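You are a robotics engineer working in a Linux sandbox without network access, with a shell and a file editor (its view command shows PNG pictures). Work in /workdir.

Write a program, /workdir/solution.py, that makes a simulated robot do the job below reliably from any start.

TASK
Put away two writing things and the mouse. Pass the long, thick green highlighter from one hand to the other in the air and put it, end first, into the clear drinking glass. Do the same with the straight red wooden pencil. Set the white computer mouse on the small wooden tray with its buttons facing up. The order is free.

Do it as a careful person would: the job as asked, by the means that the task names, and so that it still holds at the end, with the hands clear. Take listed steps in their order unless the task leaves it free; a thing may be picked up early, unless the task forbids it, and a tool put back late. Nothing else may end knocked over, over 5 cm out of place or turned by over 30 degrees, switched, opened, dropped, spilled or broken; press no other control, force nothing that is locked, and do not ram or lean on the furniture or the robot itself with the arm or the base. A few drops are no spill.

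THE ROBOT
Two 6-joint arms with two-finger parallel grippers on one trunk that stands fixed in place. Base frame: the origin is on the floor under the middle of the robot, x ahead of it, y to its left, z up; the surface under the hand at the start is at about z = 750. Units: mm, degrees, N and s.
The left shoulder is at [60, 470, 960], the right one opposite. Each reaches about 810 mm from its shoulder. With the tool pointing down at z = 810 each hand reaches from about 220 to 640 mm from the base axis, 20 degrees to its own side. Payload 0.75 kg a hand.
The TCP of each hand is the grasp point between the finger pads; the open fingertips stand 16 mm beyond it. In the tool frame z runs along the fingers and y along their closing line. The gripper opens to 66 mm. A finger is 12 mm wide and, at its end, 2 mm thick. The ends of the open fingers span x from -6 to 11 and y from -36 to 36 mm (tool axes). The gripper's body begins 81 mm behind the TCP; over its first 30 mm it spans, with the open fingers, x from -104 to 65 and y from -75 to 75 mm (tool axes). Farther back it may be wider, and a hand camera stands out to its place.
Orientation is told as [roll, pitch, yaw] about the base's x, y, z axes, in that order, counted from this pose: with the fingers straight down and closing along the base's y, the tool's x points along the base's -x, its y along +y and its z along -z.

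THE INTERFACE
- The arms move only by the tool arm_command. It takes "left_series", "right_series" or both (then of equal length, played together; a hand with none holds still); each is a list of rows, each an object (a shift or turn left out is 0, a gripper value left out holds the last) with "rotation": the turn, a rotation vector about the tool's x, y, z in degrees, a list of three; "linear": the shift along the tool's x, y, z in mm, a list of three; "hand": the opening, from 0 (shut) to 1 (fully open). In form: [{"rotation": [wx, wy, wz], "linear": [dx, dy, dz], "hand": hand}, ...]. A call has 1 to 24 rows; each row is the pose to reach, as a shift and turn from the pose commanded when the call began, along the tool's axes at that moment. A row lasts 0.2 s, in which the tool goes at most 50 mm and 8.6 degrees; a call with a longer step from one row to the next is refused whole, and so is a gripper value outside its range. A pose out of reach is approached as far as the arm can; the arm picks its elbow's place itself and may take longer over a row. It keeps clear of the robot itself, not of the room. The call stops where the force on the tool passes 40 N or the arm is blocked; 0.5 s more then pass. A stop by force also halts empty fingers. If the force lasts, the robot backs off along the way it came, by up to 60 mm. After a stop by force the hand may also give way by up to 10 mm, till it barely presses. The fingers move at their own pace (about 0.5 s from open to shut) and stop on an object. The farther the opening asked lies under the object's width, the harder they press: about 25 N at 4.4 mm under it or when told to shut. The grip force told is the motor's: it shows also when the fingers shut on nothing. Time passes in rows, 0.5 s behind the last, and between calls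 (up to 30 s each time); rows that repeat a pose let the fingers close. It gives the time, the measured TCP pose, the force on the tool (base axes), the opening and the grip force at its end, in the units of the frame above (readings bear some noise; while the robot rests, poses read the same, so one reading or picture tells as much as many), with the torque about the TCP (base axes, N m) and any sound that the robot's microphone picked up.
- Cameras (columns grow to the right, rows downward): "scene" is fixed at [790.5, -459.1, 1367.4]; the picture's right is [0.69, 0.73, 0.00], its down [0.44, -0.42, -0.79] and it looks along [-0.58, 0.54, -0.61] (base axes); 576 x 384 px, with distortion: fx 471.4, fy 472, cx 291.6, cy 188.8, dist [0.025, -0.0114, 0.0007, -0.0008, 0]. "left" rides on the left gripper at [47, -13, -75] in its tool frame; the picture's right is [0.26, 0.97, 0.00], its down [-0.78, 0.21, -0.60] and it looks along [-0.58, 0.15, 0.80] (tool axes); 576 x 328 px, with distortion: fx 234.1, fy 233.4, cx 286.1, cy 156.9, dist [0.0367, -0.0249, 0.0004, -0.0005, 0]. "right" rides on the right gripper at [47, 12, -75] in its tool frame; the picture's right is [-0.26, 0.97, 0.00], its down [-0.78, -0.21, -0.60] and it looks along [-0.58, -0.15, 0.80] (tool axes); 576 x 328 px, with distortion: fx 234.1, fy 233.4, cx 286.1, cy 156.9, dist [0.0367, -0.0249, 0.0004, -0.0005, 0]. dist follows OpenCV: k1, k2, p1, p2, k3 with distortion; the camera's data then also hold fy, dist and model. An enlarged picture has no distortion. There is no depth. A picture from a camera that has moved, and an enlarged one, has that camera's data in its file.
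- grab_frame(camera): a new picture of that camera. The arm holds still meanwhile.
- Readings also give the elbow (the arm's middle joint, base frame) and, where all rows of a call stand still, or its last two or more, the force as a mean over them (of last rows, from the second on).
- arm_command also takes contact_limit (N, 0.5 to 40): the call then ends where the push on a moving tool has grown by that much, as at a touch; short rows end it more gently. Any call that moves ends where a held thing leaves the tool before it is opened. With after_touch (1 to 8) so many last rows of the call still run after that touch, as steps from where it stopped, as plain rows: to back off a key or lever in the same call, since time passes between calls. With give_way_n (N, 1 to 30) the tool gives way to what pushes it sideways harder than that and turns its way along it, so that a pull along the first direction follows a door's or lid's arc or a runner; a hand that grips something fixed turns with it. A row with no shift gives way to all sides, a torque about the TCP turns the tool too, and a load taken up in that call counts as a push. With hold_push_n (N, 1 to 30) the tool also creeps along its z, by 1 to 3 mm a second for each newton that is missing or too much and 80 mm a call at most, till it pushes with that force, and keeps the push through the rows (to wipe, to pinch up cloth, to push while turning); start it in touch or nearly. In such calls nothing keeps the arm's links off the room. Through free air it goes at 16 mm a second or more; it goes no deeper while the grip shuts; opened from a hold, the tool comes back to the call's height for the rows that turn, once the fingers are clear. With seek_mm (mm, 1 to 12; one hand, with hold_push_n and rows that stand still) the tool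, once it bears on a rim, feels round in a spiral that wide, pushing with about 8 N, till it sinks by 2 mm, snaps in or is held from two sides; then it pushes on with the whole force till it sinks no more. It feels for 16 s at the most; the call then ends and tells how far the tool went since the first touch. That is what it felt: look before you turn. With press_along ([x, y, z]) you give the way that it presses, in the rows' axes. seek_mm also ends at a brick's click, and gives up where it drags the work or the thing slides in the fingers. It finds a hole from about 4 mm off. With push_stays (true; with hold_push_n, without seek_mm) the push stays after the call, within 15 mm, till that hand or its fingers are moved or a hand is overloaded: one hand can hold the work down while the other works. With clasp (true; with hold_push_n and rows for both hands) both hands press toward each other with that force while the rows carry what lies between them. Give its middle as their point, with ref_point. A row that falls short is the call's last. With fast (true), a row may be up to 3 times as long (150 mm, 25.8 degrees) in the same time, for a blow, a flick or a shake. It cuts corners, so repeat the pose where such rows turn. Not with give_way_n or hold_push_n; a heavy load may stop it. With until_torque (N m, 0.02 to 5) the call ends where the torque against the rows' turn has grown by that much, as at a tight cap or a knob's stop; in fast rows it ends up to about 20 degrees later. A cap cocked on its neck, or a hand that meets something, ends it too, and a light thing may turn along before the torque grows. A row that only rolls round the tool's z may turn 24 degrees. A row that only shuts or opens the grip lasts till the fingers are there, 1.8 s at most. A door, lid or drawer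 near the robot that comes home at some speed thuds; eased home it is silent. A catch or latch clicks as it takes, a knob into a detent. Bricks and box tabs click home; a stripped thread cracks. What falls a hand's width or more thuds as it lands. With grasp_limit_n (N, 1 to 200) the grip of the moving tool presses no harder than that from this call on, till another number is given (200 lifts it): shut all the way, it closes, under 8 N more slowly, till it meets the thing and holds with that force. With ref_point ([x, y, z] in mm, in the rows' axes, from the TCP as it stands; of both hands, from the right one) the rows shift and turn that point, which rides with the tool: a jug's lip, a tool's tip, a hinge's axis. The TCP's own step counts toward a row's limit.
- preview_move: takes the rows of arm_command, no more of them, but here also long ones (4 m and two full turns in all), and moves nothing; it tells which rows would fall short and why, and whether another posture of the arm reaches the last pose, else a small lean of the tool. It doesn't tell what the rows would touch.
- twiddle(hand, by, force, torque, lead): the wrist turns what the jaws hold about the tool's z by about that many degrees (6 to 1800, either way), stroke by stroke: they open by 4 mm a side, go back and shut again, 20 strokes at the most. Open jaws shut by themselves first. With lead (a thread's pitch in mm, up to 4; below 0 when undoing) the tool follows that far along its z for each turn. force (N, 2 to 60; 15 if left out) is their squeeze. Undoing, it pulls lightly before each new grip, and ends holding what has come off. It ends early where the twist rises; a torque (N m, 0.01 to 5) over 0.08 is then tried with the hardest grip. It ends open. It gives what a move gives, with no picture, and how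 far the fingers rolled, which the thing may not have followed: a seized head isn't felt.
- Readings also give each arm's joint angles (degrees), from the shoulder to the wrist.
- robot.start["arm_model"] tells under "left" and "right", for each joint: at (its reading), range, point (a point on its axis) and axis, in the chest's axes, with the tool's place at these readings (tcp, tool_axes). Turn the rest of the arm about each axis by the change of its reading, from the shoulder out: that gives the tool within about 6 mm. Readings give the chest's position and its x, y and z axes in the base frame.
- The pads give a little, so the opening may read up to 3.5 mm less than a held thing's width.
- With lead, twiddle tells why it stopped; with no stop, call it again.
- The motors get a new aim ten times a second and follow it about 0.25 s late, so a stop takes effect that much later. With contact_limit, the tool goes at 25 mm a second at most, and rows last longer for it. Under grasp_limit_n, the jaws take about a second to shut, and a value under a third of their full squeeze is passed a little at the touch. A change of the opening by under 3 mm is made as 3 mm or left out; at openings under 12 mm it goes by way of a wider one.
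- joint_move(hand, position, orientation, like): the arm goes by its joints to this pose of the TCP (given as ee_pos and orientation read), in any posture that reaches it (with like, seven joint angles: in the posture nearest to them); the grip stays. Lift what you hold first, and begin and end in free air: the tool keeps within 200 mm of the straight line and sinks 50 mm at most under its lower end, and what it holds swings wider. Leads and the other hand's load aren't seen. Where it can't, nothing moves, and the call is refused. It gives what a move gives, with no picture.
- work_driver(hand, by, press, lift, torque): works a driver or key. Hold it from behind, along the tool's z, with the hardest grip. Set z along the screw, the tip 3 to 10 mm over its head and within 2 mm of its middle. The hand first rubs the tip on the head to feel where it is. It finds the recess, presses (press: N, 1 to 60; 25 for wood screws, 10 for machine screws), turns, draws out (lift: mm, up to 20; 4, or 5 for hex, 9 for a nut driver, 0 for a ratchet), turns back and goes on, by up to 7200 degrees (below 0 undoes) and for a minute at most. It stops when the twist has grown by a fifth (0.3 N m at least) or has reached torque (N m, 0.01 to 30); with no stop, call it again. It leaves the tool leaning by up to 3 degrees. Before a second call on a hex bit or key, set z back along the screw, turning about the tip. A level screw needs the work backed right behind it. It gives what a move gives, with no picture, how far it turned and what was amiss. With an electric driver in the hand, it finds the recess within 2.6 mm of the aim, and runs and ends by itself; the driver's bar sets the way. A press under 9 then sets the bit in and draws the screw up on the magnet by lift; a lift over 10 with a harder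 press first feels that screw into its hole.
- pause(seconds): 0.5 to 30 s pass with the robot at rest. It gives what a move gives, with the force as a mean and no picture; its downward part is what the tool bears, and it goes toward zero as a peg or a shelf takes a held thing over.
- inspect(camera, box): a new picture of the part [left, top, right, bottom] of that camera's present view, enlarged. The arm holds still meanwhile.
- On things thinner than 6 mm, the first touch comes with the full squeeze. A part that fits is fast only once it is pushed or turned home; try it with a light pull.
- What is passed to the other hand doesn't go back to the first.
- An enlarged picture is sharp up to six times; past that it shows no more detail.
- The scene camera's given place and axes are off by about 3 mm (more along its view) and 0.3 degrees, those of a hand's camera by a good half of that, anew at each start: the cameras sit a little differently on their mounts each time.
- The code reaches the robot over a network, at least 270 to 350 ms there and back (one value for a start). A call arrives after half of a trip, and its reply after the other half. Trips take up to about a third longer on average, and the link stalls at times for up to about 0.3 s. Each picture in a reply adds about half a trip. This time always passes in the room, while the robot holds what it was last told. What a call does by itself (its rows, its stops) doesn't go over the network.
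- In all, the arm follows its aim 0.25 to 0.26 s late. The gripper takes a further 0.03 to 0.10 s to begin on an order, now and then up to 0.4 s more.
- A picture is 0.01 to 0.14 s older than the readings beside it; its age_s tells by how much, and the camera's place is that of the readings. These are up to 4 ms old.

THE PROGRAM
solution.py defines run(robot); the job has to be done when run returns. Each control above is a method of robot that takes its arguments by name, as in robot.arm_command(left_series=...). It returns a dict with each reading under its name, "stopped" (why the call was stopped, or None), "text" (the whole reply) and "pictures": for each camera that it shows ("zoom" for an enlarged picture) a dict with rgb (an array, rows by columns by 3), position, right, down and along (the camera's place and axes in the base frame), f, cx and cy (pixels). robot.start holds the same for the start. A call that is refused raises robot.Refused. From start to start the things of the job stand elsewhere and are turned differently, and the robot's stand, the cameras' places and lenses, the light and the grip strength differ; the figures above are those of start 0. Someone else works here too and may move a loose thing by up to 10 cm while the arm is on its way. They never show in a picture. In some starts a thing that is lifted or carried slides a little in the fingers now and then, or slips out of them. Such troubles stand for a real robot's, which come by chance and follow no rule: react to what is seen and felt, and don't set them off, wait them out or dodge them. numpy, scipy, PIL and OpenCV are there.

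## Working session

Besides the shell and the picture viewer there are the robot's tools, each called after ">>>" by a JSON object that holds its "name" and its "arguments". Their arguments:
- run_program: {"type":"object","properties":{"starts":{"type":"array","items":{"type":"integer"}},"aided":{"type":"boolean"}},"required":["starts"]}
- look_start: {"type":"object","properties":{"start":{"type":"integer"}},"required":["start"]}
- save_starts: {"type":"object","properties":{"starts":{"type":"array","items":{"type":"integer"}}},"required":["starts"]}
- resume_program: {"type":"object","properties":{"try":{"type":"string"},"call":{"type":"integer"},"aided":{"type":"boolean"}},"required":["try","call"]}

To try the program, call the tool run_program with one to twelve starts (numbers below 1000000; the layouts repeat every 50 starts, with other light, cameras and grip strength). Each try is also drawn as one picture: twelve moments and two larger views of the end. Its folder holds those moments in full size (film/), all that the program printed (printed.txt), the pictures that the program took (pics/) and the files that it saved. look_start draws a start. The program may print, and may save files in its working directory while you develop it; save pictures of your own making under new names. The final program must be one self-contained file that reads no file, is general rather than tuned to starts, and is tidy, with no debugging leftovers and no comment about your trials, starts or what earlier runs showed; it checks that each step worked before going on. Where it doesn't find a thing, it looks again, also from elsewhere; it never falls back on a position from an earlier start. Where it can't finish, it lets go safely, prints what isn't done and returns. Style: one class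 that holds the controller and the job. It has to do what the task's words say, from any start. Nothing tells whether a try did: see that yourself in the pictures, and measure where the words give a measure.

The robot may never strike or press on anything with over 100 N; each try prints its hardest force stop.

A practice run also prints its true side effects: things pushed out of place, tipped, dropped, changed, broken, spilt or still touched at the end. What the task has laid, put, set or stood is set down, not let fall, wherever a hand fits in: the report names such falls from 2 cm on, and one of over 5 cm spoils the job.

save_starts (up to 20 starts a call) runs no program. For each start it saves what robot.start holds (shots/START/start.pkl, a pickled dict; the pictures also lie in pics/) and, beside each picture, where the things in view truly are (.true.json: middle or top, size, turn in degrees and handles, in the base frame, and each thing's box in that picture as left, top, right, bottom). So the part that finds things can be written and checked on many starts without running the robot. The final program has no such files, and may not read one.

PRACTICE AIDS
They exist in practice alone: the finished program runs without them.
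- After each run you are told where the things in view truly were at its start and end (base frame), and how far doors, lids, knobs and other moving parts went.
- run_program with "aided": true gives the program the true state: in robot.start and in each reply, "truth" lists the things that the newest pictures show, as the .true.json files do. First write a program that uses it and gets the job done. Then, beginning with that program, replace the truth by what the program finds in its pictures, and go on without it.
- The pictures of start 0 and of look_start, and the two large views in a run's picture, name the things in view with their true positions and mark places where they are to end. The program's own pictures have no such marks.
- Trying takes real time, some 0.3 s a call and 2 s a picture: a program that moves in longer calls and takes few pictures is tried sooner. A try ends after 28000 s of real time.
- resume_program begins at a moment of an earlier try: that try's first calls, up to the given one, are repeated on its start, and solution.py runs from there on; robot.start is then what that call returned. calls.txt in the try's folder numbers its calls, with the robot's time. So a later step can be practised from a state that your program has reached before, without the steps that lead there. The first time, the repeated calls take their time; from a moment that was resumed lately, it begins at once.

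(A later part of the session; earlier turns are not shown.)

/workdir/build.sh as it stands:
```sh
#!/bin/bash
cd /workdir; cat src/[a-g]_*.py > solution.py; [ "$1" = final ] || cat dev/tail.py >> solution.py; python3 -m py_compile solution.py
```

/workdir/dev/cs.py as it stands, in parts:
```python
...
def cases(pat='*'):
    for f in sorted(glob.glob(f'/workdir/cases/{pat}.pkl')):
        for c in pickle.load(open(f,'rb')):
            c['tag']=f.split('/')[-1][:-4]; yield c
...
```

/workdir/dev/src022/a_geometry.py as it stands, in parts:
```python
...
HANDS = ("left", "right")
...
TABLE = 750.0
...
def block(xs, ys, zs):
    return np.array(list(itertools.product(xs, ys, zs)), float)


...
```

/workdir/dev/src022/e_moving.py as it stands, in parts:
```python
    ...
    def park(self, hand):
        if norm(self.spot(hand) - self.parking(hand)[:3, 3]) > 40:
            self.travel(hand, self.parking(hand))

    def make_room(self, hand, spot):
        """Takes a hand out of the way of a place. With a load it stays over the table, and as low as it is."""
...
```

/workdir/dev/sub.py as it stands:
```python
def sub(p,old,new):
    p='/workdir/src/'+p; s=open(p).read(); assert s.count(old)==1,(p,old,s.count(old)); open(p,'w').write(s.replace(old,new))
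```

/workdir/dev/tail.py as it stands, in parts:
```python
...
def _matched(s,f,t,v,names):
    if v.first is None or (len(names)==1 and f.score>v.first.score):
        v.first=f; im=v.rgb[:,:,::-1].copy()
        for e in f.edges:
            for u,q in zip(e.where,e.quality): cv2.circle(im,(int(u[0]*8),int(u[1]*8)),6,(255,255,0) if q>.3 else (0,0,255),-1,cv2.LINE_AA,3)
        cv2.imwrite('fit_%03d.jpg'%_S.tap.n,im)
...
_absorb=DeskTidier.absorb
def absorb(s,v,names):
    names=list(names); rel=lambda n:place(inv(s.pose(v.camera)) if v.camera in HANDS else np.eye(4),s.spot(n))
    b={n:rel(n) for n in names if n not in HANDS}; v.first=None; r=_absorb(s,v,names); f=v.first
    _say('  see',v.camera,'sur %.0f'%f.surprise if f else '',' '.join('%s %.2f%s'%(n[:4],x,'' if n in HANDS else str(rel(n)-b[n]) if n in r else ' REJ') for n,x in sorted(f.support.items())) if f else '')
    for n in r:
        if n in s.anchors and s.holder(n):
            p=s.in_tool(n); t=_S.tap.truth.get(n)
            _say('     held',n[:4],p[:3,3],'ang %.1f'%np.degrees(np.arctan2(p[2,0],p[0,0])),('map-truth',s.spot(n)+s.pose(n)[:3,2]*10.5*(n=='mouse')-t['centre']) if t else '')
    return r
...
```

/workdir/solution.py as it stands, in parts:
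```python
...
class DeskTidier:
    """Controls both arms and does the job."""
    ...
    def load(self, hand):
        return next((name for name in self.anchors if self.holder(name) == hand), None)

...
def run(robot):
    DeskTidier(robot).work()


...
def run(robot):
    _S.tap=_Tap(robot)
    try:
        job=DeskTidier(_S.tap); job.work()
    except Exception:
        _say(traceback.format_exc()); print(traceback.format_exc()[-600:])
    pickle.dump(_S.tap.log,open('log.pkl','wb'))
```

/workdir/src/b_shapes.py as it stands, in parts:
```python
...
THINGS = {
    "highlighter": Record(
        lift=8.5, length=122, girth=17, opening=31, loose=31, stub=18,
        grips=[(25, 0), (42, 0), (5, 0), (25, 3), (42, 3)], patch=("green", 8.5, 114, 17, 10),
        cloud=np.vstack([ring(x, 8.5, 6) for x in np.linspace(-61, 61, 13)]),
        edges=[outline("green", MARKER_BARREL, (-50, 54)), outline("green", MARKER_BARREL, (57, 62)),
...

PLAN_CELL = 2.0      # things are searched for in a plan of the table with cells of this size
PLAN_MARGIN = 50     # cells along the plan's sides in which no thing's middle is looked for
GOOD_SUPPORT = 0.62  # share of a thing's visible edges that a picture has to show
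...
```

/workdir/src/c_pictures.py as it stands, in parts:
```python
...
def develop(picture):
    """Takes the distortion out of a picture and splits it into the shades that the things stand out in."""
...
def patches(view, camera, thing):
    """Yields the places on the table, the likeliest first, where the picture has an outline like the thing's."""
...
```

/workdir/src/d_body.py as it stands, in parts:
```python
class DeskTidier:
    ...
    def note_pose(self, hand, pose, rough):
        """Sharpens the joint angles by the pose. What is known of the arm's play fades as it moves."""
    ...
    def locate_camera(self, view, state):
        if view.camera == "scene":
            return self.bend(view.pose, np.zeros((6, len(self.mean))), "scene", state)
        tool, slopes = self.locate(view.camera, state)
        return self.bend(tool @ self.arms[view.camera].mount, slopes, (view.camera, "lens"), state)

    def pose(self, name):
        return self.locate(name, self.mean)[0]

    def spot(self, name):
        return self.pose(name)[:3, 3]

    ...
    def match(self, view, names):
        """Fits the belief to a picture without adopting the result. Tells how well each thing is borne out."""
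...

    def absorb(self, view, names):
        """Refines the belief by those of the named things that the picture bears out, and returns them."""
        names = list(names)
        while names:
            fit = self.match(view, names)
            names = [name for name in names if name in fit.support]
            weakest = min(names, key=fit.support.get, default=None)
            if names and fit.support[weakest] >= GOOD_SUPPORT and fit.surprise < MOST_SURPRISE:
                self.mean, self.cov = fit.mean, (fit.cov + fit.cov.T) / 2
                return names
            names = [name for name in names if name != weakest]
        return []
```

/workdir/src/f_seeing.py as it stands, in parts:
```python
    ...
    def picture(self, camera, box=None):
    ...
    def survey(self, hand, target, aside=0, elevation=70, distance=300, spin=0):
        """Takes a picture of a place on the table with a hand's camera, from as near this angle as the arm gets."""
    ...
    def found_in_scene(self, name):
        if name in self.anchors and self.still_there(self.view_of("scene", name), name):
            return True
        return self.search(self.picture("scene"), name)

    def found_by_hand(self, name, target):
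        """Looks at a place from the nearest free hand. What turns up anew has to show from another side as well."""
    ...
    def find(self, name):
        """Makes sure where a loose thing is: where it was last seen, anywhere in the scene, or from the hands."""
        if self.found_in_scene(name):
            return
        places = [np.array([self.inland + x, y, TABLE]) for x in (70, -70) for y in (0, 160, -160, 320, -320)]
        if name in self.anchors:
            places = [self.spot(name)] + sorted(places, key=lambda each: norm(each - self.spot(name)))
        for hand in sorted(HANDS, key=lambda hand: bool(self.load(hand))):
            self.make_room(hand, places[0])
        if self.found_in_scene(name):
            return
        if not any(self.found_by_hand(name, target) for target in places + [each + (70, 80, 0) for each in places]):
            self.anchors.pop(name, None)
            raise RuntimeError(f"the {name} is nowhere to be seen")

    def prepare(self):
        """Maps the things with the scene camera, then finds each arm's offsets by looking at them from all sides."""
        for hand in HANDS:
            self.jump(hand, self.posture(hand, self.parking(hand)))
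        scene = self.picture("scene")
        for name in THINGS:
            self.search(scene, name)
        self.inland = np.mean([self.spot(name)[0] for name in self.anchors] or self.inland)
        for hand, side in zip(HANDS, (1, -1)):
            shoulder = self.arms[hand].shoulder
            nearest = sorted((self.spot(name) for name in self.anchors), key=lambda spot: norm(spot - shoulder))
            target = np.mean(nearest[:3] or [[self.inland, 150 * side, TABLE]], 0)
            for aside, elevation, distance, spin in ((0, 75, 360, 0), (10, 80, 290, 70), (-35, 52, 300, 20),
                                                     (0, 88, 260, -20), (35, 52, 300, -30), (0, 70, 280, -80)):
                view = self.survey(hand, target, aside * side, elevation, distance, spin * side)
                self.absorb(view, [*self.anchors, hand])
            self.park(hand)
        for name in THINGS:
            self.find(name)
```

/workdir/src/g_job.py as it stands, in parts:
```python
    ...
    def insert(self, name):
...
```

```bash
cd /workdir && cat > dev/calsnap.py <<'EOF'
"""calsnap.py RUNDIR: replays a run's prepare with its own solution; saves the calibration views"""
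import sys,glob,json,pickle,copy,os,numpy as np
from PIL import Image
d=os.path.abspath(sys.argv[1]); os.makedirs('/tmp/rp/'+os.path.basename(d),exist_ok=True); os.chdir('/tmp/rp/'+os.path.basename(d))
def load_pic(f):
    p=json.load(open(f[:-4]+'.json')); p['rgb']=np.array(Image.open(f).convert('RGB')); return p
exec(open(d+'/solution.py').read())
class Refused(Exception): pass
class End(BaseException): pass
class Fake:
    def __init__(s,d):
        s.log=pickle.load(open(d+'/log.pkl','rb')); s.start=s.log[0][2]; s.n=0; s.Refused=Refused
        s.files=[f for f in sorted(glob.glob(d+'/pics/*.png')) if '/000_' not in f]; s.k=0
    def __getattr__(s,k):
        def f(**kw):
            s.n+=1
            if s.n>=len(s.log) or s.log[s.n][0]!=k: raise End(f'{s.n} {k}')
            r=dict(s.log[s.n][2])
            if k in('grab_frame','inspect'):
                s.file=s.files[s.k]; s.k+=1; r['pictures']={'zoom' if k=='inspect' else kw['camera']:load_pic(s.file)}
            return r
        return f
R=Fake(d); cases=[]; _a=DeskTidier.absorb
def absorb2(job,view,names):
    names=list(names)
    if view.camera in names:
        cases.append(dict(file=R.file,hand=view.camera,state=copy.deepcopy({k:v for k,v in vars(job).items() if k in('arms','mean','cov','anchors','slots','done','takers','inland')}),
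        reading={k:v for k,v in job.reading.items() if 'grip' in k}))
    r=_a(job,view,names)
    if view.camera in names:
        cases[-1]['result']=r; cases[-1]['after']=job.mean.copy()
        if len(cases)==12: raise End('done')
    return r
DeskTidier.absorb=absorb2
try: run(R)
except End as e: print(os.path.basename(d),e,len(cases))
if len(cases)==12: pickle.dump(cases,open('/workdir/cases/cal/'+os.path.basename(d)+'.pkl','wb'))
EOF
mkdir -p cases/cal; ls -d runs/01[4789]_* runs/02* | OMP_NUM_THREADS=1 timeout 560 xargs -P2 -n1 python3 dev/calsnap.py 2>&1 | grep -v "done 12"; ls cases/cal | wc -l
```

```text
74
```

```bash
cd /workdir && cat > dev/caltest.py <<'EOF'
import os; os.environ['OMP_NUM_THREADS']='1'; os.environ['OPENBLAS_NUM_THREADS']='1'
import sys,glob,json,pickle,copy,time,numpy as np
from PIL import Image
from multiprocessing import Pool
exec(''.join(open(f).read() for f in sorted(glob.glob('/workdir/src/[a-g]_*.py'))))
cv2.setNumThreads(1)
np.set_printoptions(suppress=True, precision=1, linewidth=220)
def load_pic(f):
    p=json.load(open(f[:-4]+'.json')); p['rgb']=np.array(Image.open(f).convert('RGB')); return p
def make(c,seed):
    job=DeskTidier.__new__(DeskTidier); vars(job).update(copy.deepcopy(c['state'])); job.reading=c['reading']; job.rng=np.random.default_rng(seed); return job
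def view_of(c):
    v=develop(load_pic(c['file'])); v.camera=c['hand']; return v
def first(a):
    f,k=a; cs=pickle.load(open(f,'rb'))[k:k+6]; c=cs[0]; v=view_of(c); out=[]
    for seed in range(5):
        job=make(c,seed); t=time.process_time(); fit=job.match(v,[*job.anchors,c['hand']])
        out.append((round(fit.score),sum(x>GOOD_SUPPORT for n,x in fit.support.items() if n not in HANDS),len(fit.support)-1))
    return os.path.basename(f)[:-4],c['hand'],out,[len([n for n in c['result'] if n not in HANDS]) for c in cs],cs[-1]['after'][job.slots[c['hand'],'joints']],round(time.process_time()-t,2)
if __name__=='__main__':
    fs=sorted(glob.glob('/workdir/cases/cal/*.pkl'))
    with Pool(2) as p: r=p.map(first,[(f,k) for f in fs for k in (0,6)])
    for x in r:
        s=[o[0] for o in x[2]]
        if max(s)-min(s)>12 or min(o[1] for o in x[2])<2 or sum(x[3])<10: print(*x)
    J=np.array([x[4] for x in r]); print(J.std(0),np.abs(J).max(0),len(r))
EOF
time python3 dev/caltest.py
```

```text
014_start17 left [(130, np.int64(2), 3), (131, np.int64(2), 3), (131, np.int64(2), 3), (114, np.int64(2), 2), (129, np.int64(2), 2)] [2, 4, 4, 2, 3, 3] [ 1.5  0.2 -0.6 -2.2  0.9  3.9] 0.19
018_start25 right [(129, np.int64(2), 3), (124, np.int64(1), 1), (119, np.int64(1), 2), (120, np.int64(1), 2), (134, np.int64(2), 2)] [1, 4, 4, 3, 3, 2] [-1.1 -0.6  0.4  3.  -0.8 -3.1] 0.17
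020_start63 right [(164, np.int64(4), 4), (152, np.int64(2), 2), (164, np.int64(4), 4), (169, np.int64(2), 5), (164, np.int64(4), 4)] [4, 5, 5, 3, 5, 3] [ 2.6  0.3 -0.2 -6.3 -1.2  0. ] 0.2
021_start53 left [(222, np.int64(3), 4), (251, np.int64(3), 4), (245, np.int64(3), 4), (250, np.int64(3), 4), (245, np.int64(3), 4)] [3, 4, 5, 4, 2, 3] [ 1.   0.   0.1 -2.9  2.  -2.9] 0.24
021_start70 left [(128, np.int64(1), 2), (76, np.int64(0), 2), (128, np.int64(1), 2), (128, np.int64(1), 2), (128, np.int64(1), 2)] [1, 4, 3, 1, 3, 2] [ 0.  -0.   0.  -1.9  0.5 -0.5] 0.13
021_start75 right [(138, np.int64(2), 2), (124, np.int64(1), 1), (139, np.int64(2), 2), (122, np.int64(1), 1), (124, np.int64(1), 1)] [2, 4, 4, 3, 3, 3] [-0.9 -0.6  0.3  2.9 -0.9 -2.6] 0.17
022_start112 left [(140, np.int64(3), 4), (153, np.int64(4), 4), (140, np.int64(3), 4), (140, np.int64(3), 3), (140, np.int64(3), 3)] [3, 4, 3, 3, 3, 3] [-0.  -0.5  0.5  2.8 -3.9  0.7] 0.2
022_start115 left [(137, np.int64(2), 2), (123, np.int64(1), 2), (114, np.int64(1), 2), (122, np.int64(1), 2), (121, np.int64(1), 2)] [1, 3, 3, 2, 3, 3] [-0.1  0.1 -0.3 -0.5  1.6  2.3] 0.13
022_start123 left [(149, np.int64(2), 3), (149, np.int64(2), 3), (159, np.int64(3), 4), (168, np.int64(2), 4), (149, np.int64(2), 3)] [2, 4, 4, 2, 3, 2] [ 0.6 -0.3  0.4 -2.   0.3 -3. ] 0.21
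027_start115 left [(143, np.int64(2), 2), (124, np.int64(1), 2), (143, np.int64(2), 2), (124, np.int64(1), 2), (143, np.int64(2), 2)] [2, 3, 3, 2, 3, 3] [-0.1  0.1 -0.4 -0.5  1.6  2.3] 0.13
027_start224 left [(199, np.int64(3), 3), (199, np.int64(3), 3), (199, np.int64(3), 3), (198, np.int64(3), 3), (119, np.int64(1), 3)] [1, 0, 3, 0, 0, 0] [-0.2  0.5  3.   6.2 -5.5 -3.2] 0.19
[1.  0.3 0.4 2.5 1.4 2.4] [2.6 0.9 3.  6.7 5.5 5.2] 148
real	1m24.322s
user	2m39.198s
sys	0m0.944s
```

```bash
cd /workdir && rm -rf dev/src027 && cp -r src dev/src027 && python3 - <<'EOF'
import sys; sys.path.insert(0,'dev')
from sub import sub
sub('src/d_body.py','''    def absorb(self, view, names):
        """Refines the belief by those of the named things that the picture bears out, and returns them."""
        names = list(names)
        while names:
            fit = self.match(view, names)
''','''    def absorb(self, view, names, searches=1):
        """Refines the belief by those of the named things that the picture bears out, and returns them."""
        names = list(names)
        while names:
            fit = max((self.match(view, names) for _ in range(searches)), key=lambda fit: fit.score)
''')
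sub('src/f_seeing.py','''    def prepare(self):
        """Maps the things with the scene camera, then finds each arm's offsets by looking at them from all sides."""
''','''    def calibrate(self, hand):
        """Finds an arm's offsets by looking at the things from all sides. Begins anew where the views don't agree."""
        shoulder, before = self.arms[hand].shoulder, (self.mean.copy(), self.cov.copy())
        nearest = sorted((self.spot(name) for name in self.anchors), key=lambda spot: norm(spot - shoulder))
        side = np.sign(shoulder[1])
        target = np.mean(nearest[:3] or [[self.inland, 150 * side, TABLE]], 0)
        for first in range(3):
            self.mean, self.cov = (each.copy() for each in before)
            sightings = 0
            for aside, elevation, distance, spin in np.roll(CALIBRATION_VIEWS, -first, 0):
                view = self.survey(hand, target, aside * side, elevation, distance, spin * side)
                sightings += len(set(self.absorb(view, [*self.anchors, hand], searches=5)) - {hand})
            if sightings >= 2 * len(self.anchors):
                break
        self.park(hand)

    def prepare(self):
        """Maps the things with the scene camera, calibrates the arms on them, and makes sure of each thing."""
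''')
sub('src/f_seeing.py','''        for hand, side in zip(HANDS, (1, -1)):
            shoulder = self.arms[hand].shoulder
            nearest = sorted((self.spot(name) for name in self.anchors), key=lambda spot: norm(spot - shoulder))
            target = np.mean(nearest[:3] or [[self.inland, 150 * side, TABLE]], 0)
            for aside, elevation, distance, spin in ((0, 75, 360, 0), (10, 80, 290, 70), (-35, 52, 300, 20),
                                                     (0, 88, 260, -20), (35, 52, 300, -30), (0, 70, 280, -80)):
                view = self.survey(hand, target, aside * side, elevation, distance, spin * side)
                self.absorb(view, [*self.anchors, hand])
            self.park(hand)
''','''        for hand in HANDS:
            self.calibrate(hand)
''')
sub('src/b_shapes.py','''PLAN_CELL = 2.0 ''','''# Each view's azimuth from the arm's own, elevation, distance and spin
CALIBRATION_VIEWS = [(0, 75, 360, 0), (10, 80, 290, 70), (-35, 52, 300, 20),
                     (0, 88, 260, -20), (35, 52, 300, -30), (0, 70, 280, -80)]

PLAN_CELL = 2.0 ''')
sub('src/f_seeing.py','''        if self.found_in_scene(name):
            return
        if not any(self.found_by_hand(name, target) for target in places + [each + (70, 80, 0) for each in places]):
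''','''        if self.found_in_scene(name):
            return
        scene = self.picture("scene")
        likely = [guess[:3, 3] for guess in patches(scene, self.locate_camera(scene, self.mean)[0], THINGS[name])]
        places = places[:1] + likely[:2] + places[1:] + [each + (70, 80, 0) for each in places]
        if not any(self.found_by_hand(name, target) for target in places):
''')
sub('dev/tail.py','def absorb(s,v,names):','def absorb(s,v,names,**k):')
sub('dev/tail.py','r=_absorb(s,v,names)','r=_absorb(s,v,names,**k)')
sub('dev/tail.py',"if v.first is None or (len(names)==1 and f.score>v.first.score):","if v.first is None or (list(names)==v.names and f.score>v.first.score):")
sub('dev/tail.py',"        v.first=f; im=","        v.first=f; v.names=list(names); im=")
EOF
cat > dev/caltest2.py <<'EOF'
exec(open('/workdir/dev/caltest.py').read().split("def first")[0])
def seq(a):
    f,k,seed=a; cs=pickle.load(open(f,'rb'))[k:k+6]; job=make(cs[0],seed); hand=cs[0]['hand']; n=[]; t=time.process_time()
    for c in cs:
        v=view_of(c); job.reading=c['reading']; job.note_pose(hand,v.pose@inv(job.arms[hand].mount),c['state']['arms'][hand].q)
        n.append(len(set(job.absorb(v,[*job.anchors,hand],searches=5))-{hand}))
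    s=job.slots[hand,'joints']
    return os.path.basename(f)[:-4],hand,len(job.anchors),n,sum(n),job.mean[s],job.mean[s]-cs[-1]['after'][s],round(time.process_time()-t,1)
if __name__=='__main__':
    fs=sorted(glob.glob('/workdir/cases/cal/*.pkl'))
    with Pool(2) as p: r=p.map(seq,[(f,k,4) for f in fs for k in (0,6)])
    for x in r:
        if x[4]<=2.6*x[2] or np.abs(x[6]).max()>0.7: print(*x)
    print(sorted(x[4] for x in r), max(x[7] for x in r))
EOF
time timeout 570 python3 dev/caltest2.py
```

```text
Traceback (most recent call last):
  File "<stdin>", line 3, in <module>
  File "/workdir/dev/sub.py", line 2, in sub
    p='/workdir/src/'+p; s=open(p).read(); assert s.count(old)==1,(p,old,s.count(old)); open(p,'w').write(s.replace(old,new))
                           ~~~~^^^
FileNotFoundError: [Errno 2] No such file or directory: '/workdir/src/src/d_body.py'
multiprocessing.pool.RemoteTraceback: 
"""
Traceback (most recent call last):
  File "/workdir/dev/caltest2.py", line 6, in seq
    n.append(len(set(job.absorb(v,[*job.anchors,hand],searches=5))-{hand}))
                     ~~~~~~~~~~^^^^^^^^^^^^^^^^^^^^^^^^^^^^^^^^^^
TypeError: DeskTidier.absorb() got an unexpected keyword argument 'searches'
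"""

The above exception was the direct cause of the following exception:

Traceback (most recent call last):
  File "/workdir/dev/caltest2.py", line 11, in <module>
    with Pool(2) as p: r=p.map(seq,[(f,k,4) for f in fs for k in (0,6)])
                         ~~~~~^^^^^^^^^^^^^^^^^^^^^^^^^^^^^^^^^^^^^^^^^^
TypeError: DeskTidier.absorb() got an unexpected keyword argument 'searches'

real	0m0.618s
user	0m0.682s
sys	0m0.114s
```

```bash
cd /workdir && python3 - <<'EOF'
import sys; sys.path.insert(0,'dev')
from sub import sub
sub('d_body.py','''    def absorb(self, view, names):
        """Refines the belief by those of the named things that the picture bears out, and returns them."""
        names = list(names)
        while names:
            fit = self.match(view, names)
''','''    def absorb(self, view, names, searches=1):
        """Refines the belief by those of the named things that the picture bears out, and returns them."""
        names = list(names)
        while names:
            fit = max((self.match(view, names) for _ in range(searches)), key=lambda fit: fit.score)
''')
sub('f_seeing.py','''    def prepare(self):
        """Maps the things with the scene camera, then finds each arm's offsets by looking at them from all sides."""
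''','''    def calibrate(self, hand):
        """Finds an arm's offsets by looking at the things from all sides. Begins anew where the views don't agree."""
        shoulder, before = self.arms[hand].shoulder, (self.mean.copy(), self.cov.copy())
        nearest = sorted((self.spot(name) for name in self.anchors), key=lambda spot: norm(spot - shoulder))
        side = np.sign(shoulder[1])
        target = np.mean(nearest[:3] or [[self.inland, 150 * side, TABLE]], 0)
        for first in range(3):
            self.mean, self.cov = (each.copy() for each in before)
            sightings = 0
            for aside, elevation, distance, spin in np.roll(CALIBRATION_VIEWS, -first, 0):
                view = self.survey(hand, target, aside * side, elevation, distance, spin * side)
                sightings += len(set(self.absorb(view, [*self.anchors, hand], searches=5)) - {hand})
            if sightings >= 2 * len(self.anchors):
                break
        self.park(hand)

    def prepare(self):
        """Maps the things with the scene camera, calibrates the arms on them, and makes sure of each thing."""
''')
sub('f_seeing.py','''        for hand, side in zip(HANDS, (1, -1)):
            shoulder = self.arms[hand].shoulder
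            nearest = sorted((self.spot(name) for name in self.anchors), key=lambda spot: norm(spot - shoulder))
            target = np.mean(nearest[:3] or [[self.inland, 150 * side, TABLE]], 0)
            for aside, elevation, distance, spin in ((0, 75, 360, 0), (10, 80, 290, 70), (-35, 52, 300, 20),
                                                     (0, 88, 260, -20), (35, 52, 300, -30), (0, 70, 280, -80)):
                view = self.survey(hand, target, aside * side, elevation, distance, spin * side)
                self.absorb(view, [*self.anchors, hand])
            self.park(hand)
''','''        for hand in HANDS:
            self.calibrate(hand)
''')
sub('b_shapes.py','''PLAN_CELL = 2.0 ''','''# Each view's azimuth from the arm's own, elevation, distance and spin
CALIBRATION_VIEWS = [(0, 75, 360, 0), (10, 80, 290, 70), (-35, 52, 300, 20),
                     (0, 88, 260, -20), (35, 52, 300, -30), (0, 70, 280, -80)]

PLAN_CELL = 2.0 ''')
sub('f_seeing.py','''        places = [np.array([self.inland + x, y, TABLE]) for x in (70, -70) for y in (0, 160, -160, 320, -320)]
        if name in self.anchors:
            places = [self.spot(name)] + sorted(places, key=lambda each: norm(each - self.spot(name)))
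        for hand in sorted(HANDS, key=lambda hand: bool(self.load(hand))):
            self.make_room(hand, places[0])
        if self.found_in_scene(name):
            return
        if not any(self.found_by_hand(name, target) for target in places + [each + (70, 80, 0) for each in places]):
''','''        last = self.spot(name) if name in self.anchors else np.array([self.inland, 0, TABLE])
        for hand in sorted(HANDS, key=lambda hand: bool(self.load(hand))):
            self.make_room(hand, last)
        if self.found_in_scene(name):
            return
        scene = self.picture("scene")
        likely = [guess[:3, 3] for guess in patches(scene, self.locate_camera(scene, self.mean)[0], THINGS[name])]
        grid = block((self.inland + 70, self.inland - 70), range(-320, 321, 160), [TABLE])
        places = [last, *likely[:2], *sorted(grid, key=lambda each: norm(each - last))]
        if not any(self.found_by_hand(name, target) for target in places + [each + (70, 80, 0) for each in places]):
''')
sub('../dev/tail.py','def absorb(s,v,names):','def absorb(s,v,names,**k):')
sub('../dev/tail.py','r=_absorb(s,v,names)','r=_absorb(s,v,names,**k)')
sub('../dev/tail.py',"if v.first is None or (len(names)==1 and f.score>v.first.score):","if v.first is None or (list(names)==v.names and f.score>v.first.score):")
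sub('../dev/tail.py',"        v.first=f; im=","        v.first=f; v.names=list(names); im=")
EOF
time timeout 570 python3 dev/caltest2.py
```

```text
027_start224 left 4 [3, 4, 4, 4, 1, 2] 18 [-1.8 -0.5  0.1  5.3  1.5 -2.1] [-1.7 -0.9 -2.9 -0.9  7.   1.1] 5.2
[13, 13, 14, 14, 14, 15, 15, 15, 15, 16, 16, 16, 16, 16, 17, 17, 17, 17, 17, 17, 17, 17, 17, 17, 18, 18, 18, 18, 18, 18, 18, 18, 18, 18, 18, 19, 19, 19, 19, 19, 19, 19, 19, 19, 19, 19, 19, 19, 19, 19, 19, 19, 19, 19, 19, 19, 19, 19, 19, 19, 20, 20, 20, 20, 20, 20, 20, 20, 20, 20, 20, 20, 20, 20, 20, 20, 21, 21, 21, 21, 21, 21, 21, 21, 21, 21, 21, 21, 21, 21, 21, 21, 21, 21, 21, 21, 21, 21, 21, 21, 21, 21, 22, 22, 22, 22, 22, 22, 22, 22, 22, 22, 22, 22, 22, 22, 22, 23, 23, 23, 23, 23, 23, 23, 23, 23, 23, 23, 23, 24, 24, 24, 25, 25, 25, 25, 25, 25, 25, 25, 25, 25, 25, 25, 25, 25, 26, 26] 8.5
real	7m11.174s
user	13m51.492s
sys	0m1.296s
```

```bash
cd /workdir && ./build.sh && grep -c drop solution.py; awk 'length>120' src/*.py
```

```text
0
```

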